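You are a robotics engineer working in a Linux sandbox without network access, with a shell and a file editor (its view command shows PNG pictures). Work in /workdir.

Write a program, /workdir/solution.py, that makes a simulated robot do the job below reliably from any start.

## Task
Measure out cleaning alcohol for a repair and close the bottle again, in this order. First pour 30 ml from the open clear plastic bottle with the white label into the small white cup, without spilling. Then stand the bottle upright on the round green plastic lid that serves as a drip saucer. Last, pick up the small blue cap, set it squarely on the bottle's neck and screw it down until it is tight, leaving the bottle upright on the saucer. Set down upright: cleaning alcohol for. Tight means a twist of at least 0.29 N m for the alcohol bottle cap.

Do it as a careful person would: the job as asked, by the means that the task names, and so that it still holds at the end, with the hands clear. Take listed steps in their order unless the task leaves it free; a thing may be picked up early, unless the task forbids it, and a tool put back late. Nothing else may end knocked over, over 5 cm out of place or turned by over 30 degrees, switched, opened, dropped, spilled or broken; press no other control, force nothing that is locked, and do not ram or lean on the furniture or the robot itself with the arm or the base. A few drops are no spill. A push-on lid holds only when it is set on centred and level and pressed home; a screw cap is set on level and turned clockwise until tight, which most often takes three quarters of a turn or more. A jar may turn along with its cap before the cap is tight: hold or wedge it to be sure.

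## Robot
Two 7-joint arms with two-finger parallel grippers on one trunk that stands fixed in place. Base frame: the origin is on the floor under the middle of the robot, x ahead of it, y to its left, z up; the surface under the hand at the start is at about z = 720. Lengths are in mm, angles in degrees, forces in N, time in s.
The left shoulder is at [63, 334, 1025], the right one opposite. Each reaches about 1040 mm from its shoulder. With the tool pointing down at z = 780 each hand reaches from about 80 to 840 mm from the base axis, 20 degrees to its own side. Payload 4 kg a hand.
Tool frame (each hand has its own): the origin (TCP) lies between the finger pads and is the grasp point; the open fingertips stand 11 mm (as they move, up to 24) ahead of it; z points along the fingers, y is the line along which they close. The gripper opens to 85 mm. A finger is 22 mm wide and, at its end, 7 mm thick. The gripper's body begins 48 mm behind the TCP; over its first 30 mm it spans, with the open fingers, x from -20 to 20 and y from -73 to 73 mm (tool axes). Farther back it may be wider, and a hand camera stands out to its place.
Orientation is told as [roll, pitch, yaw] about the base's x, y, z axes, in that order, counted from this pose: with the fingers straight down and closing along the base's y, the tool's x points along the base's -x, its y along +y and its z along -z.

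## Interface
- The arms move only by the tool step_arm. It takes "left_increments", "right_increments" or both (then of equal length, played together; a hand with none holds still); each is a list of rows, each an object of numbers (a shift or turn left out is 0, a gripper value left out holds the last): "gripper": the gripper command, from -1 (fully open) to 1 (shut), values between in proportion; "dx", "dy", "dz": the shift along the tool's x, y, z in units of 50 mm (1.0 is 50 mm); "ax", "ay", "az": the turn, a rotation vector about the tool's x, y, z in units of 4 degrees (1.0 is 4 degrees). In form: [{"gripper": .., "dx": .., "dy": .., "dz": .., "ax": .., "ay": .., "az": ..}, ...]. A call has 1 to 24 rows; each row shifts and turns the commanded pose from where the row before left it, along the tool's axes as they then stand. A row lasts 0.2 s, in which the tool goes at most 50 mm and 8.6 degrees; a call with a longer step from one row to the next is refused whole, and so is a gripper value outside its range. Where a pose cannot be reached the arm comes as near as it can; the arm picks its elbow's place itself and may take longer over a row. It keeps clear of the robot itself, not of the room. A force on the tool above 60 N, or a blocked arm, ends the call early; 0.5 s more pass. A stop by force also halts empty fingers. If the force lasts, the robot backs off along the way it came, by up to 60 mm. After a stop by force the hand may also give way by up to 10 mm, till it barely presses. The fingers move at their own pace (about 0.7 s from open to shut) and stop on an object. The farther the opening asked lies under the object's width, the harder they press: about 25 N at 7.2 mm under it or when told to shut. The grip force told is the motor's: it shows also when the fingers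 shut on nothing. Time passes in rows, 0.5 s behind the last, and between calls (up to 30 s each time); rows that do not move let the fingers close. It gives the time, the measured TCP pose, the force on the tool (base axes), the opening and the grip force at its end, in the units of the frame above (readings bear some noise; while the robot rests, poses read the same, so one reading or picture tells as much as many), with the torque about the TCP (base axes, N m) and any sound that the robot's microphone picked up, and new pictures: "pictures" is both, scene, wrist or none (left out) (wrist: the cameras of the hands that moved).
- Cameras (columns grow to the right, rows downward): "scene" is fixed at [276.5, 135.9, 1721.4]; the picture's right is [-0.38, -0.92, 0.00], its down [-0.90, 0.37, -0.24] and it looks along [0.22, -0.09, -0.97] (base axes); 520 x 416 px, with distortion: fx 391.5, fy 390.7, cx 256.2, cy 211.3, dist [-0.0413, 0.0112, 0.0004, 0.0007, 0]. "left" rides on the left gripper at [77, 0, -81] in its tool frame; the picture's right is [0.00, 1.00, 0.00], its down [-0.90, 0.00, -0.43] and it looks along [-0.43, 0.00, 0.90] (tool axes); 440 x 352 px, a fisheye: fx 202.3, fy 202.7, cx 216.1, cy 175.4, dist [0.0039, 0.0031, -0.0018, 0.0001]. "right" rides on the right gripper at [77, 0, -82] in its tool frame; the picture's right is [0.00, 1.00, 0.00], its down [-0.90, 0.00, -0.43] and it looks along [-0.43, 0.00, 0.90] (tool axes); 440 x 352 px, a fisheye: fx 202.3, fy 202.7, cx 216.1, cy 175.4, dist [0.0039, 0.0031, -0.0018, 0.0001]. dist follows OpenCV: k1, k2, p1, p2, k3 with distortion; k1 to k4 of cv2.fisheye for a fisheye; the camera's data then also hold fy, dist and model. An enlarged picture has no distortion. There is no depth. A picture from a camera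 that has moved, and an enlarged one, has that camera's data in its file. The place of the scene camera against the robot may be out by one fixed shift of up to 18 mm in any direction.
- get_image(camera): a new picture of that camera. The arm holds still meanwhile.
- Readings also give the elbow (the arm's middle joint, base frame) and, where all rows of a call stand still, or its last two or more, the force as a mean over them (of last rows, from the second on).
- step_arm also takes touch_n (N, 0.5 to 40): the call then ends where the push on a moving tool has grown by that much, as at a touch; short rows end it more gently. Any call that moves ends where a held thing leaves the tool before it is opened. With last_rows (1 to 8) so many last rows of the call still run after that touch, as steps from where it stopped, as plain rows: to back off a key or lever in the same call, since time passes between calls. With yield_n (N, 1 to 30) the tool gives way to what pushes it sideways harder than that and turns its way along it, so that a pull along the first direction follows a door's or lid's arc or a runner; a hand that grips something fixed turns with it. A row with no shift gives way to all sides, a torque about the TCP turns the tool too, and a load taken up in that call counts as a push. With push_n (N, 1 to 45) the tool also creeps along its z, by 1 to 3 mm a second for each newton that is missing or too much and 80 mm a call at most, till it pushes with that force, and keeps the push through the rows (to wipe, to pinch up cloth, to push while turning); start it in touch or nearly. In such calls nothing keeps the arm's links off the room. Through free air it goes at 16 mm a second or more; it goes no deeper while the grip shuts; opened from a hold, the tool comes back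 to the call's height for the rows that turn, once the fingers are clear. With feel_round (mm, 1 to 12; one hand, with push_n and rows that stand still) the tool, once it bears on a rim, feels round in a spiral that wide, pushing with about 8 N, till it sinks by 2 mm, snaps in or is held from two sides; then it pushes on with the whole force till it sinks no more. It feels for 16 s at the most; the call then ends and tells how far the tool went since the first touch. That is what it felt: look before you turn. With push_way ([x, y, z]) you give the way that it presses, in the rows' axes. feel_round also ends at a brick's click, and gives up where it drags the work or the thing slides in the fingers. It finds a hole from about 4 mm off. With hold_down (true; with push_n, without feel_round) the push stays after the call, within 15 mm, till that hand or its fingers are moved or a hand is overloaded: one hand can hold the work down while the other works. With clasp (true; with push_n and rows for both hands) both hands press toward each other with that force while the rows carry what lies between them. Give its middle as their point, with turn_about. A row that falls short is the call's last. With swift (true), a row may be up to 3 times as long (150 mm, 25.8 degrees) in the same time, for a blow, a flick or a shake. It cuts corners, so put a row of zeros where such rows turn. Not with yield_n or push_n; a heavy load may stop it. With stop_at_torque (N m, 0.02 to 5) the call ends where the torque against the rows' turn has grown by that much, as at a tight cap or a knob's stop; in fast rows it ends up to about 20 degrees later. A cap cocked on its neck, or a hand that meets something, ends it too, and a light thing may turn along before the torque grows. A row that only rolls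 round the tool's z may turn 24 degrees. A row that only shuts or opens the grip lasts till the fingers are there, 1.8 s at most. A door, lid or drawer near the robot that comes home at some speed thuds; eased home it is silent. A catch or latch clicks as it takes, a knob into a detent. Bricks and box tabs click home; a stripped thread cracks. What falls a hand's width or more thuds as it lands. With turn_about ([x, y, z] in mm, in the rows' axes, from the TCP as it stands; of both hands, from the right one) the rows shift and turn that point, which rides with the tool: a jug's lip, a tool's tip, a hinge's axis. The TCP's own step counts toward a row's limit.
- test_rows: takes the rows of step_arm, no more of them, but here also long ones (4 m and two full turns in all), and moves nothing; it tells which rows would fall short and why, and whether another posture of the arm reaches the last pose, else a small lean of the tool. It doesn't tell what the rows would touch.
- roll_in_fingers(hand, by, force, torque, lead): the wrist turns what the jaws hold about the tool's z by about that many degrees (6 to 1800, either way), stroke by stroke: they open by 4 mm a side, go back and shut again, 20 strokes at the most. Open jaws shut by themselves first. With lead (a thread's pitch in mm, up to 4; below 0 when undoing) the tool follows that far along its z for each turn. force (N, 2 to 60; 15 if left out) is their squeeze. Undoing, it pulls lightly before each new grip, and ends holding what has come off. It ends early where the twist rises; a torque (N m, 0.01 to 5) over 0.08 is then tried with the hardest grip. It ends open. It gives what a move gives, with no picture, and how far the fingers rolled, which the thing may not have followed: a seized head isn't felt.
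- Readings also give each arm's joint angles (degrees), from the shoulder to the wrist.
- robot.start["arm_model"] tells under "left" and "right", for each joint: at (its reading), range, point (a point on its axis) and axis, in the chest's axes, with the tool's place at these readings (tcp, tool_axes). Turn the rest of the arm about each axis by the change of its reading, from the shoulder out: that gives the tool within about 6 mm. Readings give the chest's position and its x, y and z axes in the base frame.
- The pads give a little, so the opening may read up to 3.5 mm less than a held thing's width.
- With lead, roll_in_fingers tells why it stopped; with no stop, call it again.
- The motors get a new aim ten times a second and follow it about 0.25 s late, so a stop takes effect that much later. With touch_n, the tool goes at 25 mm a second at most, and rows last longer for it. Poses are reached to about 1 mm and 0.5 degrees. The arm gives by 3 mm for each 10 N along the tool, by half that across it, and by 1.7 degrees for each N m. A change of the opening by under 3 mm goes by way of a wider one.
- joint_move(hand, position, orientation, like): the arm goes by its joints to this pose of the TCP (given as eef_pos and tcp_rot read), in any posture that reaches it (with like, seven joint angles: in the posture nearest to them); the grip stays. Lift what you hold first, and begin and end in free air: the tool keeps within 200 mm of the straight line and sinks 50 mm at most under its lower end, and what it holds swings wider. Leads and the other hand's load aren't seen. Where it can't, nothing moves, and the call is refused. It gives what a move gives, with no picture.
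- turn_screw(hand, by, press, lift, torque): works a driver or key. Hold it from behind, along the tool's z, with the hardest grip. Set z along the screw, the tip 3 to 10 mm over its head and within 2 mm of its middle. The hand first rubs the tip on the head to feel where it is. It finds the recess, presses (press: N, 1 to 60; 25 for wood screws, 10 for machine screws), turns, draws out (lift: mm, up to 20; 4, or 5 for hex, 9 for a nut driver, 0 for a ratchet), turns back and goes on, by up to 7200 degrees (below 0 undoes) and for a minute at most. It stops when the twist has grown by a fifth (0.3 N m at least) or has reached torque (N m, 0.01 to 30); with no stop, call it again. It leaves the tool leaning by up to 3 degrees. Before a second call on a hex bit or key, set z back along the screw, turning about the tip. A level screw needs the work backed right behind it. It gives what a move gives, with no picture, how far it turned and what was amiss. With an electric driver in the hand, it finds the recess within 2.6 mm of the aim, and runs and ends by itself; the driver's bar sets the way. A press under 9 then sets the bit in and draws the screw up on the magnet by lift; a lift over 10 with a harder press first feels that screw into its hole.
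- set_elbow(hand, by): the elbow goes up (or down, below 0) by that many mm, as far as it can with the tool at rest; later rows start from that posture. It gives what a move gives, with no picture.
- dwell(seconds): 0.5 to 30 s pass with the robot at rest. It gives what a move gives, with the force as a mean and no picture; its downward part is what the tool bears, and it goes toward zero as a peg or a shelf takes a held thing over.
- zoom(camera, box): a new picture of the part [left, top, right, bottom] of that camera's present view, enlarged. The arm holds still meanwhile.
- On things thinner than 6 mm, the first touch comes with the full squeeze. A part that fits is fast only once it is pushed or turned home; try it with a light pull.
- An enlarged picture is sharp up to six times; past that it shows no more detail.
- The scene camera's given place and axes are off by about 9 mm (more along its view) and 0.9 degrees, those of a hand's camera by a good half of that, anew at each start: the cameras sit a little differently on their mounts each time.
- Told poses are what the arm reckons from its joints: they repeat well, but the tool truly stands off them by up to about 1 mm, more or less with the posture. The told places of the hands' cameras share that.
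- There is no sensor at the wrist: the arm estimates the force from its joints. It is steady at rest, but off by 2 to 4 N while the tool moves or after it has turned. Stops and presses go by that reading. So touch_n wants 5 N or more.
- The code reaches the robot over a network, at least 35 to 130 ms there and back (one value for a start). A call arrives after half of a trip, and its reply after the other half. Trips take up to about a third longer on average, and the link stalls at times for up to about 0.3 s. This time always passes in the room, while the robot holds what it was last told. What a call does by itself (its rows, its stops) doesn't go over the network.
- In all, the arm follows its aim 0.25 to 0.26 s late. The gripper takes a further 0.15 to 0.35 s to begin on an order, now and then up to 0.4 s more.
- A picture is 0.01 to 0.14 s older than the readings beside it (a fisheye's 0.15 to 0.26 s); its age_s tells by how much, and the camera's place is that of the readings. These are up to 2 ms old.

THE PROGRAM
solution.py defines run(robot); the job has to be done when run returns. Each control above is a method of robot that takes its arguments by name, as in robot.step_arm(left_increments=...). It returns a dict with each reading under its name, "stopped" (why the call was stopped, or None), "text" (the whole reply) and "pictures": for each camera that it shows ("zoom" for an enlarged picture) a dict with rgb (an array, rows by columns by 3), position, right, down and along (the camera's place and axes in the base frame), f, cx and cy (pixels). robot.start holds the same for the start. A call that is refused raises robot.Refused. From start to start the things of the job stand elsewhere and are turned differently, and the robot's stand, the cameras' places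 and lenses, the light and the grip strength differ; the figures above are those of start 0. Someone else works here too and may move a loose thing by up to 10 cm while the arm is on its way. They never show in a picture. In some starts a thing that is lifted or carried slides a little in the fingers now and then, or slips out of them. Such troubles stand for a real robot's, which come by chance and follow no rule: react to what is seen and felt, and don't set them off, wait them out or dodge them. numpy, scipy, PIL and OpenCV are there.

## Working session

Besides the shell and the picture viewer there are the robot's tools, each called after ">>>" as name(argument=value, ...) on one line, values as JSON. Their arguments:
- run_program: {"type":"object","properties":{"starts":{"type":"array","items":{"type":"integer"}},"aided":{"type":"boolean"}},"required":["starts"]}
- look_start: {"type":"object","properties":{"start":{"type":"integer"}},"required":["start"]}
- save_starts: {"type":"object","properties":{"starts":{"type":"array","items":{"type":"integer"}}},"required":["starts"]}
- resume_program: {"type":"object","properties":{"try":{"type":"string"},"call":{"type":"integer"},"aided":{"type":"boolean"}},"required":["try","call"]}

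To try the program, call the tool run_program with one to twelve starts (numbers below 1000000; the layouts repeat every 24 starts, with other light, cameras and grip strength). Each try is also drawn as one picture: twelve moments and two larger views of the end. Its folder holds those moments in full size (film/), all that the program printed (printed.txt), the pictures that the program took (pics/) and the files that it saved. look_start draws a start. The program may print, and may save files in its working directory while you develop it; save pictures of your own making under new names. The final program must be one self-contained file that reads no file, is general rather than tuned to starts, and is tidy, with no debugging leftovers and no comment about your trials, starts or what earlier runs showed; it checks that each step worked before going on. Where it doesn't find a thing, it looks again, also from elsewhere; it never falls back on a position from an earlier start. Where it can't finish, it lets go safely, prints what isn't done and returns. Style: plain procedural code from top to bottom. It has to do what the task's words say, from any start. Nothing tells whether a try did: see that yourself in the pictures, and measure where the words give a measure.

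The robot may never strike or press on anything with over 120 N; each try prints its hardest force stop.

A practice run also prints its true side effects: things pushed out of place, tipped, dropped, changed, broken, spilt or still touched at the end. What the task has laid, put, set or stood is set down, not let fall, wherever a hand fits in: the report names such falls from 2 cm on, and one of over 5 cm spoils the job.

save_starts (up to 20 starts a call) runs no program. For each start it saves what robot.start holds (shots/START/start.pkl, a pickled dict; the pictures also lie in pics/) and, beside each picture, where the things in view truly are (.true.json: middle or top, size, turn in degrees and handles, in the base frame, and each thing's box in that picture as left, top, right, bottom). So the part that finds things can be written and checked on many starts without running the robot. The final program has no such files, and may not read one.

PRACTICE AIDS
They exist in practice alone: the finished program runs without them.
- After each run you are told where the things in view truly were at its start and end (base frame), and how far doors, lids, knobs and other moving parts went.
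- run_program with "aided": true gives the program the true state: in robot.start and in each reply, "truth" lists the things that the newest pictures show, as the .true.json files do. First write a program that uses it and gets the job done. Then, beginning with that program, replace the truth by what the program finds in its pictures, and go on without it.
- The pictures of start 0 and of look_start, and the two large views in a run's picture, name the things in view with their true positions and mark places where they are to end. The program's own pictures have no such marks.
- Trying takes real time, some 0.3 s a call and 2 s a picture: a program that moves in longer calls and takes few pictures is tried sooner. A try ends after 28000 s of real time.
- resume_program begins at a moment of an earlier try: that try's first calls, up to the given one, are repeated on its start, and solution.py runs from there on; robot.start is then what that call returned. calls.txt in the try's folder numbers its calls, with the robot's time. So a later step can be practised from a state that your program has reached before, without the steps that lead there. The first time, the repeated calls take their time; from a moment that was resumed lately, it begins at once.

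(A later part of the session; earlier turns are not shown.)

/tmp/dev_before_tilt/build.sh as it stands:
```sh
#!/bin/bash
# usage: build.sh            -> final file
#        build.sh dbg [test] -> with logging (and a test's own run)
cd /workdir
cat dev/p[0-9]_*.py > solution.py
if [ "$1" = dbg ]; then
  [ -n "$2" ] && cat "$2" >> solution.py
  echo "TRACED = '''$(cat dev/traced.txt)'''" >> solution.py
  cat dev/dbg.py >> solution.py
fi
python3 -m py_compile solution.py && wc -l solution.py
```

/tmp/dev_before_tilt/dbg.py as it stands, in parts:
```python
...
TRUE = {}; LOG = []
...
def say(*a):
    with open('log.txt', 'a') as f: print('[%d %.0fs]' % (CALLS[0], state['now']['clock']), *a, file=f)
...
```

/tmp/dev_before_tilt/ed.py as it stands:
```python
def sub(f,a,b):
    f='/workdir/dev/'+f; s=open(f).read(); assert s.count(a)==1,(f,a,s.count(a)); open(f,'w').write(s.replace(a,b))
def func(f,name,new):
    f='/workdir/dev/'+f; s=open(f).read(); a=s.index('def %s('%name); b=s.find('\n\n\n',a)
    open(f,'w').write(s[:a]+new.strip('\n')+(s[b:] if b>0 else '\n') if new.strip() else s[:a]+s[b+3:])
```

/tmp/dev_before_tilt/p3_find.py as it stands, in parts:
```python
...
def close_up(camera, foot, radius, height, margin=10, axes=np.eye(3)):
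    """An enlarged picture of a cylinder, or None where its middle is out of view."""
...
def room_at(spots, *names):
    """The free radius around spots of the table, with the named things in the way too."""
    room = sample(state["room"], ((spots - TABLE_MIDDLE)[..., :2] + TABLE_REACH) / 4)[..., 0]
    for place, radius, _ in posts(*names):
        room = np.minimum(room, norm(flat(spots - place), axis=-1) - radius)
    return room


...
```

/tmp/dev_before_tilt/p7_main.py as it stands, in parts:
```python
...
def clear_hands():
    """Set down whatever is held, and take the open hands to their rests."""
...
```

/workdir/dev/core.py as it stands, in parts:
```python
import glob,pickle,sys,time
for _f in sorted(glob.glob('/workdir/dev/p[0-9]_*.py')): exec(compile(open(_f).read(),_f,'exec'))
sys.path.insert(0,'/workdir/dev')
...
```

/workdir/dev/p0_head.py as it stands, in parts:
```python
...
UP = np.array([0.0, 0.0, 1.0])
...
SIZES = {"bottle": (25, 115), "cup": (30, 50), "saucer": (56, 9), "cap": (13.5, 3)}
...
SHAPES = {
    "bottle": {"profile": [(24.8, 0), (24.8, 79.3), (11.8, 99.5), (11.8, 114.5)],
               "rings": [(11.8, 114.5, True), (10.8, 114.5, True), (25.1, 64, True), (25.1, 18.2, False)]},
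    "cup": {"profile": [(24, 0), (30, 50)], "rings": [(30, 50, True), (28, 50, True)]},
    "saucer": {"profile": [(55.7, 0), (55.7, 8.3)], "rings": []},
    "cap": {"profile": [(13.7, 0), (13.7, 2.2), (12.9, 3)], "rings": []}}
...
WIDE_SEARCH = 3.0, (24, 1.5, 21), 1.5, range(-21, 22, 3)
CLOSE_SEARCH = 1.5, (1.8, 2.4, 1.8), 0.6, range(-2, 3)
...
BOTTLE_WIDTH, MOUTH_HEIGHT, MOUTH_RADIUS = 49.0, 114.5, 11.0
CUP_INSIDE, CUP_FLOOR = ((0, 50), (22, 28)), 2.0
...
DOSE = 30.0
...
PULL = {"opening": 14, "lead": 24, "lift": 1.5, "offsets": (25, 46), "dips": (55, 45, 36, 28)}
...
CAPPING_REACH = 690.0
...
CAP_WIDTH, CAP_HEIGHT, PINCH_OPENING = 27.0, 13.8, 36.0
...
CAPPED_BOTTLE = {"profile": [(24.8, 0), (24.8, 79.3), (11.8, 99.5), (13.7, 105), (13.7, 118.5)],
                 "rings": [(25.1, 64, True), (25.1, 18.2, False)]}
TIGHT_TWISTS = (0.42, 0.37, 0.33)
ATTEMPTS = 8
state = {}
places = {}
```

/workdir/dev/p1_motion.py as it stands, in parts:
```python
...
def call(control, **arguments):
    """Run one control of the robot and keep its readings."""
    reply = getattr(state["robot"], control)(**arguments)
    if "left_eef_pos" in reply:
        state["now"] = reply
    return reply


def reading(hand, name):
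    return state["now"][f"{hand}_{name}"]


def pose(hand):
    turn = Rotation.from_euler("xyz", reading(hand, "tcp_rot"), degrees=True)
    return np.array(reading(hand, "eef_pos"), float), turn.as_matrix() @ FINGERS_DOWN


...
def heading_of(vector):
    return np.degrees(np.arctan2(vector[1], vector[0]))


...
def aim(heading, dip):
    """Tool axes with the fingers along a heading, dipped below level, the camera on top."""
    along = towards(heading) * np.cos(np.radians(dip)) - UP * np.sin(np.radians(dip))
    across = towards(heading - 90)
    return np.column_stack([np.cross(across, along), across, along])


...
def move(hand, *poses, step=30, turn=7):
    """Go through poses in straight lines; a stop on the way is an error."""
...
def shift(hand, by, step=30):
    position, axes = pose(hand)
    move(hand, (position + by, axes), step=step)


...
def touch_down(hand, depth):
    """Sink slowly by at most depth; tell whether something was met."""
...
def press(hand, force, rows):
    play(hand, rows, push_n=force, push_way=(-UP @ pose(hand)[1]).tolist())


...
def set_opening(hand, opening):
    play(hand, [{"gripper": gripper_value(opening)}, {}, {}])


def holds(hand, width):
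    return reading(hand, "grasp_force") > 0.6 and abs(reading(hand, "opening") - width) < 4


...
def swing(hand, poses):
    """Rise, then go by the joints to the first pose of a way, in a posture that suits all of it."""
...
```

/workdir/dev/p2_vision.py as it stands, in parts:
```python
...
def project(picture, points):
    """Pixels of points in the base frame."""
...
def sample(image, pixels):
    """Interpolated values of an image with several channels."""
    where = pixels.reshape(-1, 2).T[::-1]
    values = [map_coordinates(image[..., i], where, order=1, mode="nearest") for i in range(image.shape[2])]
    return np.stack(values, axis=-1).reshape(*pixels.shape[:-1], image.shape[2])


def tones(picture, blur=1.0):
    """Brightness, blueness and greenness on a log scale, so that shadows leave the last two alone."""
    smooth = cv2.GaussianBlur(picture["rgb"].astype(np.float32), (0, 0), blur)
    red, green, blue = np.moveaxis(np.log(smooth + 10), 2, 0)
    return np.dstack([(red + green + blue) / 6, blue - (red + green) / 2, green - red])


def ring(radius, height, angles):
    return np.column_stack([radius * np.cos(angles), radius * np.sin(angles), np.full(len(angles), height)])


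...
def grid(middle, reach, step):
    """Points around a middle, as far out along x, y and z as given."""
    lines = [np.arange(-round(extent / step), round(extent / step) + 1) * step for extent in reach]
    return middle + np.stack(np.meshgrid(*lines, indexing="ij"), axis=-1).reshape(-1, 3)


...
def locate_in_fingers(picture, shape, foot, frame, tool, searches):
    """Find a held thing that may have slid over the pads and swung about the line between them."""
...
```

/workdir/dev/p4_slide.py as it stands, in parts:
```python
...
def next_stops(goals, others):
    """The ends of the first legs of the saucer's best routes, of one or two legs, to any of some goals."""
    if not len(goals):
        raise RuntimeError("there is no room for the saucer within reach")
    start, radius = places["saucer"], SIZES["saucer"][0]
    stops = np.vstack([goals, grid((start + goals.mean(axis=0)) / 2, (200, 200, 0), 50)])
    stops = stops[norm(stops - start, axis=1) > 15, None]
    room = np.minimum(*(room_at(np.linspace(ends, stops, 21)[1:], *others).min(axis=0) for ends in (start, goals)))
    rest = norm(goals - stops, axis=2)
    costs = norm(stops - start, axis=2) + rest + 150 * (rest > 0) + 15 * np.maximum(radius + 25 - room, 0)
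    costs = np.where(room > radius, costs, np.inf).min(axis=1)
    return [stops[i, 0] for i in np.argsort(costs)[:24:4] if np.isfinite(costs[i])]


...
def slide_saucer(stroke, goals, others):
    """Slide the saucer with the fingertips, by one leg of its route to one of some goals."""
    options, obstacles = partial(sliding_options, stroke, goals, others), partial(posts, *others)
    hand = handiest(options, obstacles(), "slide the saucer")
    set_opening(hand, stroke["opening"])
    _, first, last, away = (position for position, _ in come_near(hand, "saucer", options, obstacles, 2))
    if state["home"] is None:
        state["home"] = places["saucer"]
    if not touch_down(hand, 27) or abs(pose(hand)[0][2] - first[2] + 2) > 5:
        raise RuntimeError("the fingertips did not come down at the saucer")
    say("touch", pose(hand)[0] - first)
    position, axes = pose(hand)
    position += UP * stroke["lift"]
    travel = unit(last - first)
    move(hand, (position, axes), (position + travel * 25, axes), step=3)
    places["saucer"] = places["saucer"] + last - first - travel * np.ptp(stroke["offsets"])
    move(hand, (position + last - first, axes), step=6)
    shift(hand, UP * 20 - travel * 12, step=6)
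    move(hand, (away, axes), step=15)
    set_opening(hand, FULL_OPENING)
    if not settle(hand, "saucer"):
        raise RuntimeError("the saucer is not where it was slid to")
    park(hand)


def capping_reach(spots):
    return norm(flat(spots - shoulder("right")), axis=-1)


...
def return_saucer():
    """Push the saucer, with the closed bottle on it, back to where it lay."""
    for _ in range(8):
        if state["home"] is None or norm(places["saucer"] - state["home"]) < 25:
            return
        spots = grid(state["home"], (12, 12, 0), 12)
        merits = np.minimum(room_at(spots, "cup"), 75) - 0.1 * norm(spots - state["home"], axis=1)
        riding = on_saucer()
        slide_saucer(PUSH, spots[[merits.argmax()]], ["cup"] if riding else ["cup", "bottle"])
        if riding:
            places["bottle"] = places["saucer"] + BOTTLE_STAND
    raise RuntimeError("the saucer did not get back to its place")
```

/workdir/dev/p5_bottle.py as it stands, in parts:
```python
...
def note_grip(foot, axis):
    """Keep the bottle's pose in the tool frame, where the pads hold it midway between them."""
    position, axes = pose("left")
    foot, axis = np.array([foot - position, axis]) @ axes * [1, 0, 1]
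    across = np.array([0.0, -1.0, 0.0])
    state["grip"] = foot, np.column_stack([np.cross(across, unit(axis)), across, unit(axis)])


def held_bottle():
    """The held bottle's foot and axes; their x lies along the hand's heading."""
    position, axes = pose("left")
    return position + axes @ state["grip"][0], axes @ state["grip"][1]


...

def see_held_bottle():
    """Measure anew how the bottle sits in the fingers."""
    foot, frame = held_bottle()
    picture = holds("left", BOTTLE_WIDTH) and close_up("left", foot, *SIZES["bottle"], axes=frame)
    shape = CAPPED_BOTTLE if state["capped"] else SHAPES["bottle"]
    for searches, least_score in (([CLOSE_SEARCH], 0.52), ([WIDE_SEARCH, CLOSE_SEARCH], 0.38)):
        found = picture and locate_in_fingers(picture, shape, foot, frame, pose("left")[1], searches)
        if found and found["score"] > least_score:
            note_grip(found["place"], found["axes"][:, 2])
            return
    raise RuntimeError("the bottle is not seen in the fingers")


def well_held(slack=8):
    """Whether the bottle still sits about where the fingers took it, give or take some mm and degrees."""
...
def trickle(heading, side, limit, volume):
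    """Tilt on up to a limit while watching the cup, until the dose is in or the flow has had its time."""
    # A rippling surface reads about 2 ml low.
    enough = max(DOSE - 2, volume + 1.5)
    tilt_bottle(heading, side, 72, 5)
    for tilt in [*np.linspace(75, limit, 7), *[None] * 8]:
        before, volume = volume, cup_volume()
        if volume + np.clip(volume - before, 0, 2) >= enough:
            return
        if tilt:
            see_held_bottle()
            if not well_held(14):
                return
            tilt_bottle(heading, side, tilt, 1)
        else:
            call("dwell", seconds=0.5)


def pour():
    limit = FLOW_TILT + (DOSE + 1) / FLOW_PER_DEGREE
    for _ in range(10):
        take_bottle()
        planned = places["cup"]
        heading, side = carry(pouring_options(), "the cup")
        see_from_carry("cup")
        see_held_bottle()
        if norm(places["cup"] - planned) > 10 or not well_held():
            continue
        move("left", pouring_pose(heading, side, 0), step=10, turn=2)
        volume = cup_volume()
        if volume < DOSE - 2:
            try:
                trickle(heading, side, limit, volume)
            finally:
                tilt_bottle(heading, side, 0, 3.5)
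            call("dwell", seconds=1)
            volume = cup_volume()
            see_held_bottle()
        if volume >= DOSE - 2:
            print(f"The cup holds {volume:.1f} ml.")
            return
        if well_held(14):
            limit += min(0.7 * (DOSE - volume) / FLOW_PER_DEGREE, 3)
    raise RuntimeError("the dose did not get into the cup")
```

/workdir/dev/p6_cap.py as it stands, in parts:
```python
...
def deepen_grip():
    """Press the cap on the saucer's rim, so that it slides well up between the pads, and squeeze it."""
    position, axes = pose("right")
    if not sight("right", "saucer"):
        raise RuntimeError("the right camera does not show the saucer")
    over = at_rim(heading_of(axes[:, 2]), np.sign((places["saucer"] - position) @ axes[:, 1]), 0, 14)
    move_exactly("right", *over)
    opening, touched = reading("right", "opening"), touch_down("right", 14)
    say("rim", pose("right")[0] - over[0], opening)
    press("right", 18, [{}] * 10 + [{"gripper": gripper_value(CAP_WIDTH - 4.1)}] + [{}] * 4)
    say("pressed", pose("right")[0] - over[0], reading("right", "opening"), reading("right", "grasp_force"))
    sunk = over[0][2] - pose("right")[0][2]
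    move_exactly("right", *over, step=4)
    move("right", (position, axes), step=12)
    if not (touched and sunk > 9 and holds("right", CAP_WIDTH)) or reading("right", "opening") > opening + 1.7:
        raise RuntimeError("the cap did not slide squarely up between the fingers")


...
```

```bash
cd /workdir; echo START19; grep "saucer\|touch" runs/041_start19/log.txt | cut -c1-150 | sed -n 6,60p; echo START7; grep "rim\|pressed\|pinched\|stopped\|fit saucer" runs/041_start7/log.txt | cut -c1-130 | tail -n +12| grep -v "as much as"; for s in 4 22; do echo START$s; grep "\] rim\|pressed\|pinched\|stopped\|sound" runs/041_start$s/log.txt | cut -c1-130 | grep -v "as much as"; done
```

```text
START19
[43 72s]   fit saucer 0.94 [745.1 -74.9 727.2] d=490 from guess [3.4 8.4] ERR [4.1 9.1 7.2]
[50 84s]   fit saucer 0.94 [734.  -80.6 726.8] d=420 from guess [-11.   -5.8] ERR [-7.   3.4  6.8]
[60 96s]   fit saucer 0.95 [740.6 -75.  728.7] d=334 from guess [6.5 5.6] ERR [-0.4  9.   8.7]
[72 106s]   fit saucer 0.95 [749.8 -81.  728.4] d=381 from guess [ 9.3 -6. ] ERR [8.8 3.  8.4]
[74 120s] >> slide_saucer
[75 122s] >> come_near left saucer 2
[75 122s] >> set_out left saucer
[80 128s]   fit saucer 0.91 [741.3 -82.5 719.7] d=223 from guess [0.2 0.7] ERR [ 0.3  1.5 -0.3]
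[82 130s]   fit saucer 0.92 [741.3 -83.3 720.1] d=223 from guess [-0.1 -0.7] ERR [0.3 0.7 0.1]
[85 131s]   fit saucer 0.00 [730.9 -82.7 717.4] d=156 from guess [-10.3   0.6] ERR [47.9 32.3 -2.6]
[85 131s] >> search left saucer [741.3 -83.3 720. ]
[87 131s]   fit saucer 0.70 [ 677.7 -117.9  719.2] d=165 from guess [-11.6   1.3] ERR [-0.3  0.1 -0.8]
[89 134s]   fit saucer 0.73 [ 677.8 -118.2  718.4] d=166 from guess [ 0.1 -0.3] ERR [-0.2 -0.2 -1.6]
[91 136s] >> set_out left saucer
[96 143s]   fit saucer 0.84 [ 677.8 -118.2  719.3] d=222 from guess [-0.  0.] ERR [-0.2 -0.2 -0.7]
[98 144s]   fit saucer 0.84 [ 678.1 -117.7  719.6] d=222 from guess [0.3 0.5] ERR [ 0.1  0.3 -0.4]
[101 146s]   fit saucer 0.74 [ 677.5 -118.7  720.1] d=154 from guess [-0.6 -1. ] ERR [-0.5 -0.7  0.1]
[103 147s]   fit saucer 0.73 [ 677.9 -117.7  719.1] d=156 from guess [0.4 1. ] ERR [-0.1  0.3 -0.9]
[105 152s] touch [ 0.8 -0.2 -0.1]
[115 162s]   fit saucer 0.92 [683.8 -94.7 719.3] d=227 from guess [3.7 4.8] ERR [ 0.8  0.3 -0.7]
[117 163s]   fit saucer 0.92 [683.8 -94.6 719.4] d=227 from guess [-0.  0.] ERR [ 0.8  0.4 -0.6]
[206 236s] >> stand_bottle_on_saucer
[206 236s] >> carry the saucer
[215 246s]   fit saucer 0.60 [683.8 -95.  719.7] d=233 from guess [ 0.  -0.4] ERR [ 0.8 -0.  -0.3]
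[217 248s]   fit saucer 0.61 [683.7 -95.3 719.6] d=233 from guess [-0.1 -0.3] ERR [ 0.7 -0.3 -0.4]
[233 265s]   fit saucer 0.74 [684.2 -95.6 719.9] d=273 from guess [ 0.5 -0.3] ERR [ 1.2 -0.6 -0.1]
[233 265s] >> stand_bottle_on_saucer
[234 268s] >> stand_bottle_on_saucer
[279 321s] touch [-0.3  0.9 -0.3]
[284 328s]   fit saucer 0.64 [683.2 -95.3 719.7] d=176 from guess [-1.   0.3] ERR [ 0.2 -0.3 -0.3]
[353 437s] >> return_saucer
[353 437s] >> find_again saucer bottle
[356 442s]   fit saucer 0.78 [681.8 -95.9 720.8] d=518 from guess [-1.4 -0.7] ERR [0.8 1.1 0.8]
[358 448s] >> stand_bottle_on_saucer
[358 448s] END {'bottle': array([681., -89., 723.]), 'bottle_': (113.0, 0), 'cup': array([373., 299., 720.]), 'cup_': (161.0, 0), 'saucer': array([681
START7
[186 203s]   fit saucer 0.76 [668.7 -91.7 720.1] d=277 from guess [-0.1  0.1] ERR [0.7 1.3 0.1]
[233 258s] pinched [-0.6 -0.6  0.4] 26.9 0.5
[259 281s] pinched [-1.  -0.7  0.4] 26.4 1.4
[263 287s]   fit saucer 0.61 [668.9 -95.  719.3] d=183 from guess [ 0.1 -3.4] ERR [ 0.9 -2.  -0.7]
[271 293s] rim [ 0.4 -0.3 -6.2] 26.4
[272 297s] pressed [  2.5   0.8 -11.9] 28.1 15.0
[307 344s]   fit saucer 0.79 [666.  -91.4 718.5] d=515 from guess [-2.9  3.6] ERR [-0.   1.6 -1.5]
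[353 406s] pinched [-0.  -0.9  0.6] 26.4 2.1
[357 412s]   fit saucer 0.62 [667.9 -96.2 718.1] d=184 from guess [ 1.9 -4.8] ERR [ 1.9 -3.2 -1.9]
[361 417s] rim [ 0.2  0.2 -6.7] 26.4
[362 421s] pressed [  3.    1.  -11.7] 28.1 15.3
[397 468s]   fit saucer 0.79 [663.8 -91.9 718.4] d=515 from guess [-4.1  4.3] ERR [-0.2  1.1 -1.6]
[445 531s] pinched [-0.6 -0.5  0.4] 26.9 5.6
[449 537s]   fit saucer 0.63 [665.1 -95.5 717.9] d=186 from guess [ 1.3 -3.6] ERR [ 1.1 -2.5 -2.1]
[453 541s] rim [-0.5 -0.5 -4.7] 26.9
[454 542s] stopped: step_arm stopped in row 4 (right hand): the held thing left the tool; the commanded pose is now the measured o
[454 542s] pressed [ 0.   1.8 -7.6] 29.5 0.0
[487 588s]   fit saucer 0.79 [664.3 -91.8 718.2] d=516 from guess [-0.9  3.7] ERR [ 0.3  1.2 -1.8]
[531 650s] pinched [-0.6 -1.4  0.3] 27.1 2.7
[532 651s] stopped: step_arm stopped in row 3 (right hand): the held thing left the tool; the commanded pose is now the measured o
[553 672s] pinched [ 0.9 -1.2  0.5] 26.9 0.9
[575 694s] stopped: step_arm stopped in row 10 (right hand): the held thing left the tool; the commanded pose is now the measured 
[575 694s] pinched [-0.6 -1.   0.3] 26.4 1.2
[579 701s]   fit saucer 0.58 [666.1 -96.3 717.9] d=184 from guess [ 1.8 -4.5] ERR [ 1.1 -3.3 -2.1]
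[583 705s] rim [-0.6  0.1 -6.3] 26.4
[584 709s] pressed [  2.4   1.3 -11.6] 27.6 14.4
[628 774s] stopped: roll_in_fingers the twist at the wrist rose to the torque asked for
[628 774s] ['fingers rolled: 245.0', 'strokes: 4', 'stopped: the twist at the wrist rose to the torque asked for'] [665.9, -87.0, 
[649 805s]   fit saucer 0.79 [663.2 -92.3 718.8] d=515 from guess [-2.9  3.9] ERR [-0.8  1.7 -1.2]
START4
[264 300s] pinched [-0.6 -1.   0.3] 27.3 2.2
[267 304s] stopped: step_arm stopped in row 11 (right hand): the held thing left the tool; the commanded pose is now the measured 
[363 420s] pinched [0.7 0.6 0.3] 27.6 4.6
[478 540s] pinched [-0.  -0.6  0.3] 27.6 2.9
[492 549s] rim [-0.1 -0.1 -4.9] 27.6
[493 553s] pressed [  2.    0.6 -11.7] 27.9 13.3
[543 624s] stopped: roll_in_fingers the twist at the wrist rose to the torque asked for
[543 624s] ['fingers rolled: 254.0', 'strokes: 4', 'stopped: the twist at the wrist rose to the torque asked for'] [698.7, -133.4,
START22
[253 293s] pinched [ 0.6 -0.3  0.6] 27.2 4.6
[263 302s] rim [-0.3 -0.3 -4.8] 27.2
[264 306s] pressed [ 2.5  0.  -8.6] 27.2 19.0
[345 412s] pinched [ 0.4 -0.3  0.6] 28.0 5.9
[359 423s] rim [-0.5  0.1 -4.5] 28.0
[360 427s] pressed [  1.4   1.2 -11.3] 28.0 24.6
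[410 497s] stopped: roll_in_fingers the twist at the wrist rose to the torque asked for
[410 497s] ['fingers rolled: 256.0', 'strokes: 4', 'stopped: the twist at the wrist rose to the torque asked for'] [636.1, -2.0, 8
```

```bash
cd /workdir; for d in runs/039_start{3,5,8} runs/04[01]*; do echo -n "${d:5} "; grep "<< cup_volume\|>> trickle" $d/log.txt | sed -E 's/^\[[0-9]+ ([0-9]+)s\] << cup_volume/\1:/; s/.*trickle [-0-9.]+ ([-0-9]+) ([0-9.]{4}).*/T\1,\2/' | tr -d ' ' | awk -F: 'NF==1{printf "%s ",$1; i=0} NF==2{i++; if(i>5) printf "%s ",$2}'; echo; done; echo; grep "held\|<< cup_vol" runs/041_start18/log.txt | cut -c1-110 | sed -n 1,22p; head -30 dev/level.py; python3 - <<'E'
import pickle,glob
for d in sorted(glob.glob('/workdir/runs/04[01]*')+glob.glob('/workdir/runs/039*')):
    L=pickle.load(open(d+'/log.pkl','rb')); out=[];last=None
    for e in L:
        t=e['truth']
        if 'saucer' in t:
            c=(int(t['saucer'][0]),int(t['saucer'][1]),int(t['saucer_'][0]))
            if last is None or abs(c[0]-last[0])+abs(c[1]-last[1])+abs(c[2]-last[2])>4: out.append(c); last=c
    if len(out)>1: print(d[14:],out)
E
```

```text
039_start3 T80,86.7 0.0 7.99 16.41 19.47 25.28 25.28 25.28 25.28 29.88 29.88 
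039_start5 T-80,86.7 0.0 4.74 20.79 22.12 24.37 27.56 30.35 
039_start8 T80,86.7 0.0 6.77 12.99 18.15 22.12 23.47 26.19 29.41 
040_start13 T-80,86.7 0.0 6.77 15.98 22.12 25.28 27.11 32.22 
040_start14 T-80,86.7 0.0 6.77 14.27 21.23 23.92 25.73 25.73 27.56 31.75 
040_start15 T80,86.7 0.0 9.64 17.28 22.12 26.65 29.88 
040_start17 T-80,86.7 0.0 3.54 16.41 23.47 26.19 29.88 
040_start2 T-80,86.7 0.0 6.36 19.03 24.37 27.11 28.49 
040_start9 T-80,86.7 0.0 7.99 18.59 24.37 27.56 30.35 
041_start10 T80,86.7 0.0 8.4 15.55 21.68 28.49 29.88 
041_start12 T80,86.7 0.0 5.95 14.27 22.12 23.02 25.28 24.82 25.73 26.19 26.65 32.22 
041_start16 T80,86.7 0.0 5.15 15.98 20.79 24.37 24.37 23.92 24.37 29.41 30.35 
041_start18 T80,86.7 0.0 7.58 19.03 T80,86.7 18.59 18.59 21.23 26.19 28.95 
041_start19 T80,86.7 0.78 5.95 13.84 19.91 24.82 24.82 26.65 30.81 
041_start20 T-80,86.7 0.0 4.74 16.41 21.68 23.02 25.73 27.11 32.7 
041_start21 T80,86.7 0.0 7.17 0.0 0.0 24.82 0.0 28.95 33.64 
041_start22 T80,86.7 0.0 7.17 15.55 22.12 26.19 29.88 
041_start23 T80,86.7 0.0 8.81 17.72 22.12 26.65 30.81 
041_start25 T80,86.7 0.0 7.17 15.55 24.82 28.49 31.28 
041_start4 T80,86.7 0.0 5.15 12.57 19.91 23.47 26.65 30.81 
041_start7 T80,86.7 0.0 6.36 14.27 22.12 25.73 27.56 32.7 

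[130 193s]   held 0.63 slid [ 1.2 -1.4 -0.3] swung [-0.5 -1.1  0. ] tcp in thing [-3.2  0.9 51.2]
[138 204s]   held 0.68 slid [-1.3 -2.1 -0. ] swung [-0.3  0.2 -0. ] tcp in thing [-2.1  1.9 51.2]
[142 206s]   held 0.68 slid [ 0.1 -1.8 -0.1] swung [-0.2 -0.  -0. ] tcp in thing [-2.2  1.6 51.3]
[145 207s] << cup_volume 0.0
[148 211s] << cup_volume 0.0
[149 211s]   held 0.62 slid [-0.1 -0.5 -0.4] swung [ 0.  -0.1 -0.3] tcp in thing [-2.   0.5 51.7]
[152 214s] << cup_volume 0.0
[153 214s]   held 0.61 slid [-0.4 -1.  -0.9] swung [0.  0.1 0.3] tcp in thing [-1.7  1.1 52.6]
[156 216s] << cup_volume 0.0
[157 216s]   held 0.59 slid [-0.2 -1.7  0.4] swung [-0.3  0.3 -3.3] tcp in thing [-1.8  1.3 52.3]
[160 218s] << cup_volume 0.0
[161 218s]   held 0.59 slid [ 0.1 -0.6 -0.1] swung [-0.1 -0.2 -1.1] tcp in thing [-1.6  0.5 52.4]
[164 220s] << cup_volume 0.0
[165 220s]   held 0.52 slid [-0.5 -1.2  0.2] swung [-0.   0.5 -3.1] tcp in thing [-1.6  1.1 52.2]
[165 220s]   held 0.52 slid [-0.5 -1.2  0.2] swung [-0.1  0.5 -3.2] tcp in thing [-1.6  1.1 52.2]
[168 222s] << cup_volume 0.0
[169 222s]   held 0.55 slid [ 0.8 -0.6 -0. ] swung [-0.1 -0.3 -2.7] tcp in thing [-2.   0.4 52.2]
[172 224s] << cup_volume 7.58
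[173 224s]   held 0.48 slid [-0.8 -0.4  0.6] swung [ 0.   0.7 -3.2] tcp in thing [-1.9  0.3 51.6]
[173 224s]   held 0.36 slid [-0.7 -0.4 -1. ] swung [ 0.6  2.9 -0.1] tcp in thing [-4.   0.9 53.1]
[183 234s]   held 0.66 slid [ 0.2 -1.8  0.7] swung [-0.1 -0.2  0. ] tcp in thing [-2.1  1.7 51.6]
[186 235s]   held 0.67 slid [-0.2 -1.9 -0.3] swung [-0.2  0.   0. ] tcp in thing [-1.9  1.7 51.9]
exec(open('/workdir/dev/core.py').read())
ims=[];lab=[]
for arg in sys.argv[2:]:
  d,ns=arg.split(':'); ns=[int(n) for n in ns.split(',')]
  for x in pickle.load(open(f'runs/{d}/log.pkl','rb')):
    if x['kind']=='cup' and x['n'] in ns:
        found=x['f'];picture, place = found["picture"], found["place"]
        heights = np.arange(-1, 45, 0.25); radii = 23.1+0.102*heights
        angles = np.radians(heading_of(place - picture["position"])) + np.linspace(-0.5, 0.5, 41)
        wall = place + np.array([ring(r, h, angles) for r, h in zip(radii, heights)])
        px=project(picture, wall)
        tint = sample(tones(picture, 1.5), px)[...,1:].sum(2)
        fall = gaussian_filter1d(np.median(tint[:-8] - tint[8:], axis=1), 1.5); h=heights[4:-4]; i=fall.argmax()
        print(d,x['n'],'%.2f'%found['score'],h[i],'%.3f next %.3f'%(fall[i],fall[np.abs(h-h[i])>3].max()))
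        im=draw(dict(found,picture=dict(picture,rgb=np.uint8(np.clip(picture['rgb']*1.3,0,255)))),2)
        for u in px[i+4,::5]: cv2.circle(im,tuple(((u+.5)*2).astype(int).tolist()),2,(0,255,0),-1)
        ims.append(im); lab.append(x['n'])
mont(ims,3,'/tmp/m.png',int(sys.argv[1]),lab)
039_start2 [(926, 74, 48), (882, 6, 48), (700, -149, 38), (738, -74, 38), (884, 3, 34)]
039_start5 [(703, 170, 107), (627, 20, 101), (624, 18, 101), (705, 167, 98)]
039_start8 [(842, -182, -50), (771, -32, -42), (674, 30, -51), (517, -55, -43), (839, -178, -44)]
040_start2 [(926, 74, 48), (704, -147, 43), (702, -149, 42), (926, 69, 42)]
040_start9 [(884, -227, 168), (721, -252, 158), (804, -289, 159), (881, -226, 159)]
041_start10 [(845, 36, -13), (611, 19, -25), (838, 40, -24)]
041_start12 [(827, 5, 99), (673, -72, 108), (826, 4, 111)]
041_start16 [(795, -164, -17), (682, -87, -28), (794, -168, -30)]
041_start18 [(769, 106, 105), (544, 113, 91), (545, 111, 89), (606, 155, 88), (766, 110, 85)]
041_start19 [(741, -84, 94), (683, -115, 92), (678, -118, 92), (683, -95, 94), (681, -97, 93)]
041_start20 [(842, -40, -59), (600, 50, -49), (598, 51, -51), (834, -37, -50)]
041_start22 [(861, 19, -7), (637, -8, -24), (634, -9, -25), (859, 17, -24)]
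041_start23 [(862, -51, -98), (681, -88, -104), (857, -48, -104)]
041_start25 [(772, 88, -125), (636, -8, -125), (766, 87, -125)]
041_start4 [(753, -100, 136), (702, -138, 139), (753, -102, 136)]
041_start7 [(668, -93, 161), (664, -93, 158)]
```

```bash
cd /workdir; cat > /tmp/lev.py <<'E'
import pickle,glob,sys,time,os,re
src=''.join(open(f).read() for f in sorted(glob.glob('/workdir/dev/p[0-9]_*.py')))
exec(src)
ims=[]
for d in sys.argv[2:]:
    ns=[int(m) for m in re.findall(r'\[(\d+) \d+s\] << cup_volume',open(f'runs/{d}/log.txt').read())]
    ns=[ns[i] for i in eval(sys.argv[1])]
    for x in pickle.load(open(f'runs/{d}/log.pkl','rb')):
        if x['kind']=='cup' and x['n'] in ns:
            found=x['f'];picture=found['picture']
            heights = np.arange(0, 45, 0.25); radii = np.interp(heights, *CUP_INSIDE)
            far_side = np.radians(heading_of(found["place"] - picture["position"])) + np.linspace(-0.5, 0.5, 41)
            wall = found["place"] + np.array([ring(radius, height, far_side) for radius, height in zip(radii, heights)])
            px=project(picture, wall)
            tint = sample(tones(picture, 1.5), px)[..., 1:].sum(axis=2)
            fall = gaussian_filter1d(np.median(tint[:-8] - tint[8:], axis=1), 1.5); i=fall.argmax(); h=heights[4:-4]
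            im=np.uint8(np.clip(picture['rgb']*(200/np.percentile(picture['rgb'],98)),0,255))
            k=380/max(im.shape); im=cv2.resize(im,None,fx=k,fy=k,interpolation=cv2.INTER_CUBIC)
            for u in px[i+4,::10]: cv2.circle(im,tuple(((u+.5)*k).astype(int).tolist()),1,(255,0,0),-1)
            c=np.zeros((380,380,3),np.uint8); c[:im.shape[0],:im.shape[1]]=im[:380,:380]
            cv2.putText(c,'%s %d h%.2f f%.3f'%(d[4:],x['n'],h[i],fall[i]),(3,14),0,.5,(255,255,0)); ims.append(c)
while len(ims)%4: ims.append(0*ims[0])
cv2.imwrite('/tmp/m.png',np.vstack([np.hstack(ims[i:i+4]) for i in range(0,len(ims),4)])[...,::-1])
E
python3 /tmp/lev.py "[-5,-3,-2,-1]" 041_start12 041_start16 041_start21
```

```text
(no output)
```

View /tmp/m.png

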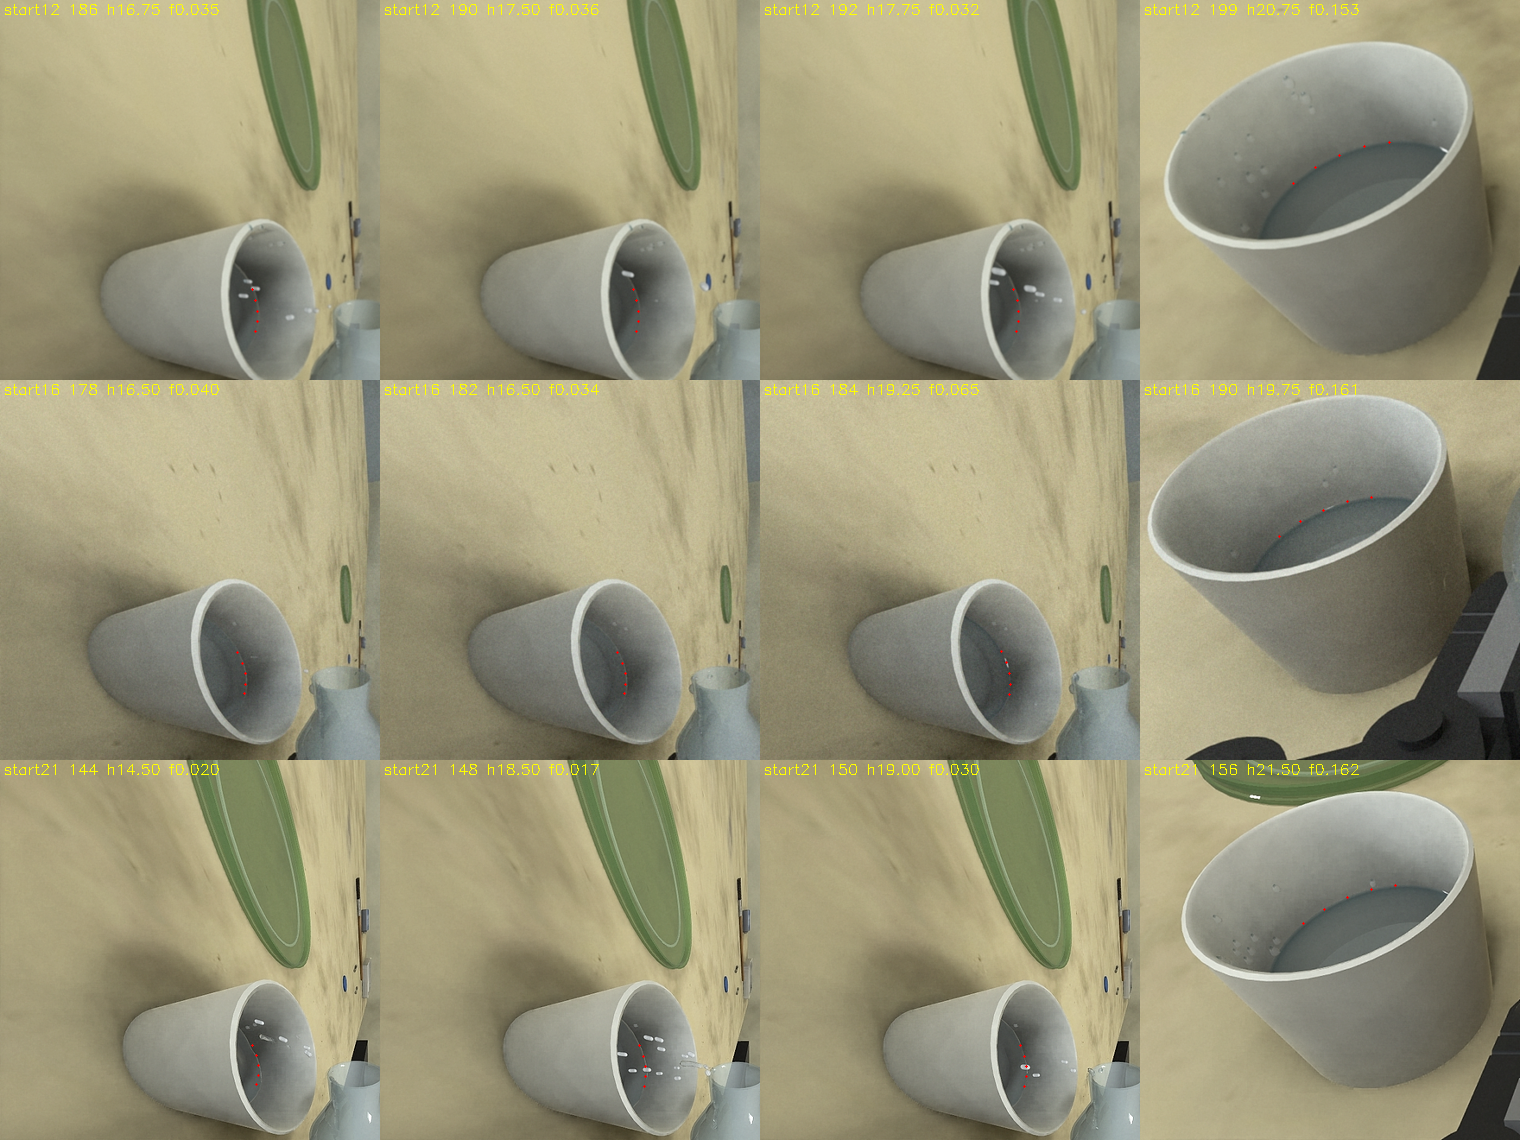

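```bash
cd /workdir; cat > /tmp/blev.py <<'E'
import pickle,glob,sys,time,os,re
src=''.join(open(f).read() for f in sorted(glob.glob('/workdir/dev/p[0-9]_*.py')))
exec(src)
def strip(found,radius,hs,span=0.9):
    picture=found['picture']
    eye=(picture['position']-found['place'])@found['axes']
    ang=np.arctan2(-eye[1],-eye[0])+np.linspace(span,-span,180)
    wall=found['place']+np.array([ring(radius(h),h,ang) for h in hs])@found['axes'].T
    im=sample(picture['rgb'].astype(float),project(picture,wall))
    lo,hi=np.percentile(im,[1,99]); im=np.ascontiguousarray(np.uint8(np.clip((im-lo)/(hi-lo)*255,0,255)))
    for i,h in enumerate(hs):
        if abs(h/2-round(h/2))<1e-3: cv2.line(im,(0,i),(8,i),(255,0,0)); cv2.putText(im,'%d'%round(h),(10,i+4),0,.35,(255,255,0))
    return im
cols=[]
for d in sys.argv[1:]:
    ns=[int(m) for m in re.findall(r'\[(\d+) \d+s\] << cup_volume',open(f'runs/{d}/log.txt').read())]
    L=pickle.load(open(f'runs/{d}/log.pkl','rb'))
    before=[x for x in L if x['kind']=='held' and x['n']<ns[0]][-1]; after=[x for x in L if x['kind']=='held' and x['n']>ns[-1]][0]
    cup=[x for x in L if x['kind']=='cup' and x['n']==ns[-1]][0]
    cols+=[strip(before['f'],lambda h:23.8,np.arange(68,30,-0.05)),strip(after['f'],lambda h:23.8,np.arange(68,30,-0.05)),strip(cup['f'],lambda h:np.interp(h,*CUP_INSIDE),np.arange(38,0,-0.05))]
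cv2.imwrite('/tmp/m.png',np.hstack(cols)[...,::-1])
E
python3 /tmp/blev.py 041_start12 041_start16 041_start21; python3 - <<'E'
import numpy as np
# volume held under the lip at a tilt
for wall,floor in ((1.0,1.5),(1.5,2)):
    z=np.arange(floor,114.5,0.1); r=np.interp(z,[0,79.3,99.5,114.5],[24.8-wall,24.8-wall,10.8,10.8])
    def V(t):
        t=np.radians(t); x=10.8-(114.5-z)/np.tan(t); d=np.clip(x/r,-1,1)
        return (r*r*(np.arccos(d)-d*np.sqrt(1-d*d))).sum()*0.1/1000
    print([(t,round(V(t),1)) for t in (78,79,80,80.2,81,82,84,85,86,86.7,87,88)])
E
```

```text
[(78, np.float64(93.7)), (79, np.float64(88.6)), (80, np.float64(83.5)), (80.2, np.float64(82.4)), (81, np.float64(78.3)), (82, np.float64(73.1)), (84, np.float64(62.9)), (85, np.float64(57.8)), (86, np.float64(52.8)), (86.7, np.float64(49.3)), (87, np.float64(47.8)), (88, np.float64(43.0))]
[(78, np.float64(89.5)), (79, np.float64(84.5)), (80, np.float64(79.5)), (80.2, np.float64(78.5)), (81, np.float64(74.5)), (82, np.float64(69.5)), (84, np.float64(59.5)), (85, np.float64(54.6)), (86, np.float64(49.7)), (86.7, np.float64(46.4)), (87, np.float64(45.0)), (88, np.float64(40.3))]
```

View /tmp/m.png

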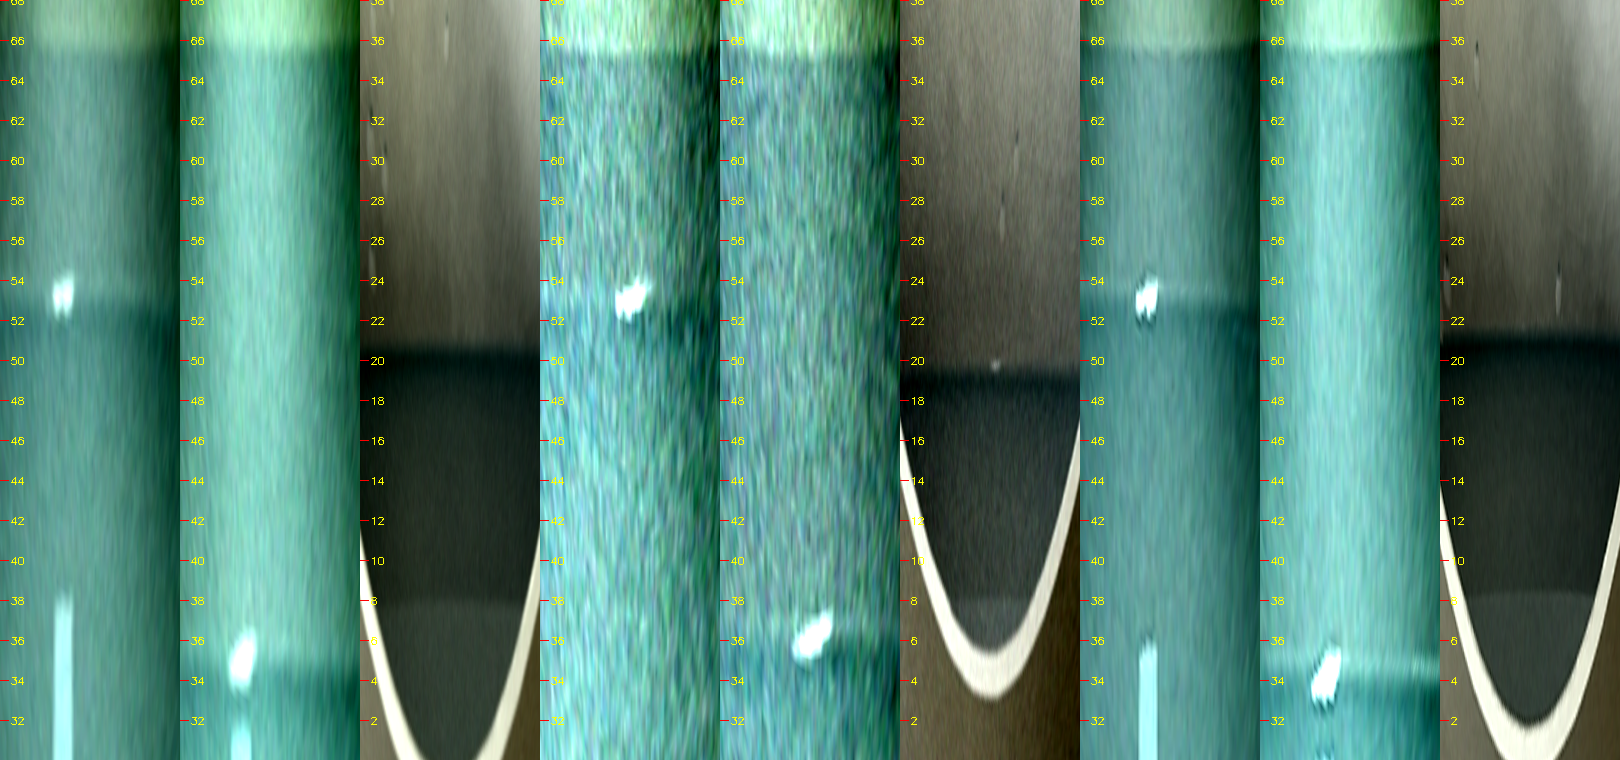

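```bash
cd /workdir; cat > /tmp/e.py <<'E'
exec(open('/workdir/dev/ed.py').read())
sub('p5_bottle.py','''    # A rippling surface reads about 2 ml low.
    enough = max(DOSE - 2, volume + 1.5)''','''    # While liquid runs in, the level reads some 3 ml low.
    enough = max(DOSE - 3, volume + 1.5)''')
sub('p5_bottle.py','(DOSE + 1) / FLOW','(DOSE + 0.5) / FLOW')
func('p5_bottle.py','see_held_bottle','''
def see_held_bottle():
    """Measure anew how the bottle sits in the fingers."""
    foot, frame = held_bottle()
    picture = holds("left", BOTTLE_WIDTH) and close_up("left", foot, *SIZES["bottle"], axes=frame)
    shape, fits = CAPPED_BOTTLE if state["capped"] else SHAPES["bottle"], []
    for searches, least_score in (([CLOSE_SEARCH], 0.5), ([WIDE_SEARCH, CLOSE_SEARCH], 0.38)) if picture else ():
        fits.append(locate_in_fingers(picture, shape, foot, frame, pose("left")[1], searches))
        found = max(fits, key=lambda one: one["score"])
        if found["score"] > least_score:
            note_grip(found["place"], found["axes"][:, 2])
            return
    raise RuntimeError("the bottle is not seen in the fingers")
''')
sub('p6_cap.py','''    opening, touched = reading("right", "opening"), touch_down("right", 14)
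    say("rim", pose("right")[0] - over[0], opening)''','''    touched = touch_down("right", 14)
    say("rim", pose("right")[0] - over[0])''')
sub('p6_cap.py','> opening + 1.7:','> CAP_WIDTH + 1.8:')
sub('p0_head.py','ATTEMPTS = 8','ATTEMPTS = 12')
sub('p4_slide.py','axis=1) > 15, None]','axis=1) > 10, None]')
sub('p4_slide.py','''    if state["home"] is None:
        state["home"] = places["saucer"]
''','''    if stroke is PULL and capping_reach(places["saucer"]) < CAPPING_REACH:
        clear_hands()
        return
    if state["home"] is None:
        state["home"] = places["saucer"]
''')
sub('p4_slide.py','''state["home"]) < 25:''','''state["home"]) < 14:''')
sub('p4_slide.py','''        spots = grid(state["home"], (12, 12, 0), 12)
        merits = np.minimum(room_at(spots, "cup"), 75) - 0.1 * norm(spots - state["home"], axis=1)
''','''        spots = grid(state["home"], (7, 7, 0), 7)
        merits = np.minimum(room_at(spots, "cup"), 65) - 0.1 * norm(spots - state["home"], axis=1)
''')
E
python3 /tmp/e.py; cat > /tmp/t.py <<'E'


def run(robot):
    state.update(robot=robot, now=robot.start, views={}, grip=None, retry=0)
    s = TRUE["saucer"]
    set_opening("right", 70)
    way = [(s + UP * 230, aim(60, 90)), (s + UP * 35, aim(60, 90)), (s + UP * 35, aim(0, 90))]
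    swing("right", way); move("right", way[1])
    print(touch_down("right", 25), pose("right")[0])
    press("right", 10, [{}] * 3 + [{"az": 0.8}] * 20)
    shift("right", UP * 200)
    call("get_image", camera="right"); print(TRUE)
E
dev/build.sh dbg /tmp/t.py
```

```text
1634 solution.py
```

>>> run_program(starts=[15], aided=true)

```text
start 15: the program ran to its end; ended at 21 s after 9 calls; force stops 0; side effects: none; picture: runs/042_start15/film.png
truly, at the start (base frame, mm): cleaning alcohol bottle middle [468.0, 111.0, 777.0], turned 113.0 degrees; parts washing cup middle [361.0, 377.0, 745.0], turned -171.0 degrees; green plastic lid middle [602.0, -175.0, 724.0], turned 72.0 degrees; blackened fuse middle [428.0, -250.0, 723.0], turned 100.0 degrees; alcohol bottle cap middle [428.0, -100.0, 721.0], turned 90.0 degrees; glass fuse middle [378.0, -250.0, 723.0], turned 100.0 degrees; dusting brush middle [548.0, -365.0, 724.0], turned 10.0 degrees; grey 9 V battery middle [578.0, -450.0, 728.0], turned -180.0 degrees; blue 9 V battery middle [578.0, -490.0, 728.0], turned -180.0 degrees; sorting tray middle [430.0, -490.0, 731.0], turned 90.0 degrees
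truly, at the end (base frame, mm): cleaning alcohol bottle middle [468.0, 111.0, 777.0], turned 113.0 degrees; parts washing cup middle [361.0, 377.0, 745.0], turned -171.0 degrees; green plastic lid middle [603.0, -173.0, 724.0], turned 12.0 degrees; alcohol bottle cap middle [428.0, -100.0, 721.0], turned 90.0 degrees; dusting brush middle [548.0, -365.0, 724.0], turned 10.0 degrees; blackened fuse middle [428.0, -250.0, 723.0], turned 100.0 degrees; glass fuse middle [378.0, -250.0, 723.0], turned 100.0 degrees; tool drawer middle [456.0, -290.0, 556.0], slid to 0.0 (shut 0.0, open 280.0); grey 9 V battery middle [578.0, -450.0, 728.0], turned -180.0 degrees; blue 9 V battery middle [578.0, -490.0, 728.0], turned -180.0 degrees; sorting tray middle [430.0, -490.0, 731.0], turned 90.0 degrees
truly, parts that move: tool drawer slides from 0 (shut) to 280 (open) mm: 0 at the start, 0 to 0 on the way, 0 at the end
True [ 602.9 -173.8  738.3]
Traceback (most recent call last):
  File "solution.py", line 1629, in run
    _run(robot)
    ~~~~^^^^^^^
  File "solution.py", line 1557, in run
    shift("right", UP * 200)
    ~~~~~^^^^^^^^^^^^^^^^^^^
  File "solution.py", line 187, in shift
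    move(hand, (position + by, axes), step=step)
    ~~~~^^^^^^^^^^^^^^^^^^^^^^^^^^^^^^^^^^^^^^^^
  File "solution.py", line 182, in move
    raise RuntimeError(stopped)
RuntimeError: stopped in row 3 (right hand): the held thing left the tool; the commanded pose is now the measured one
```

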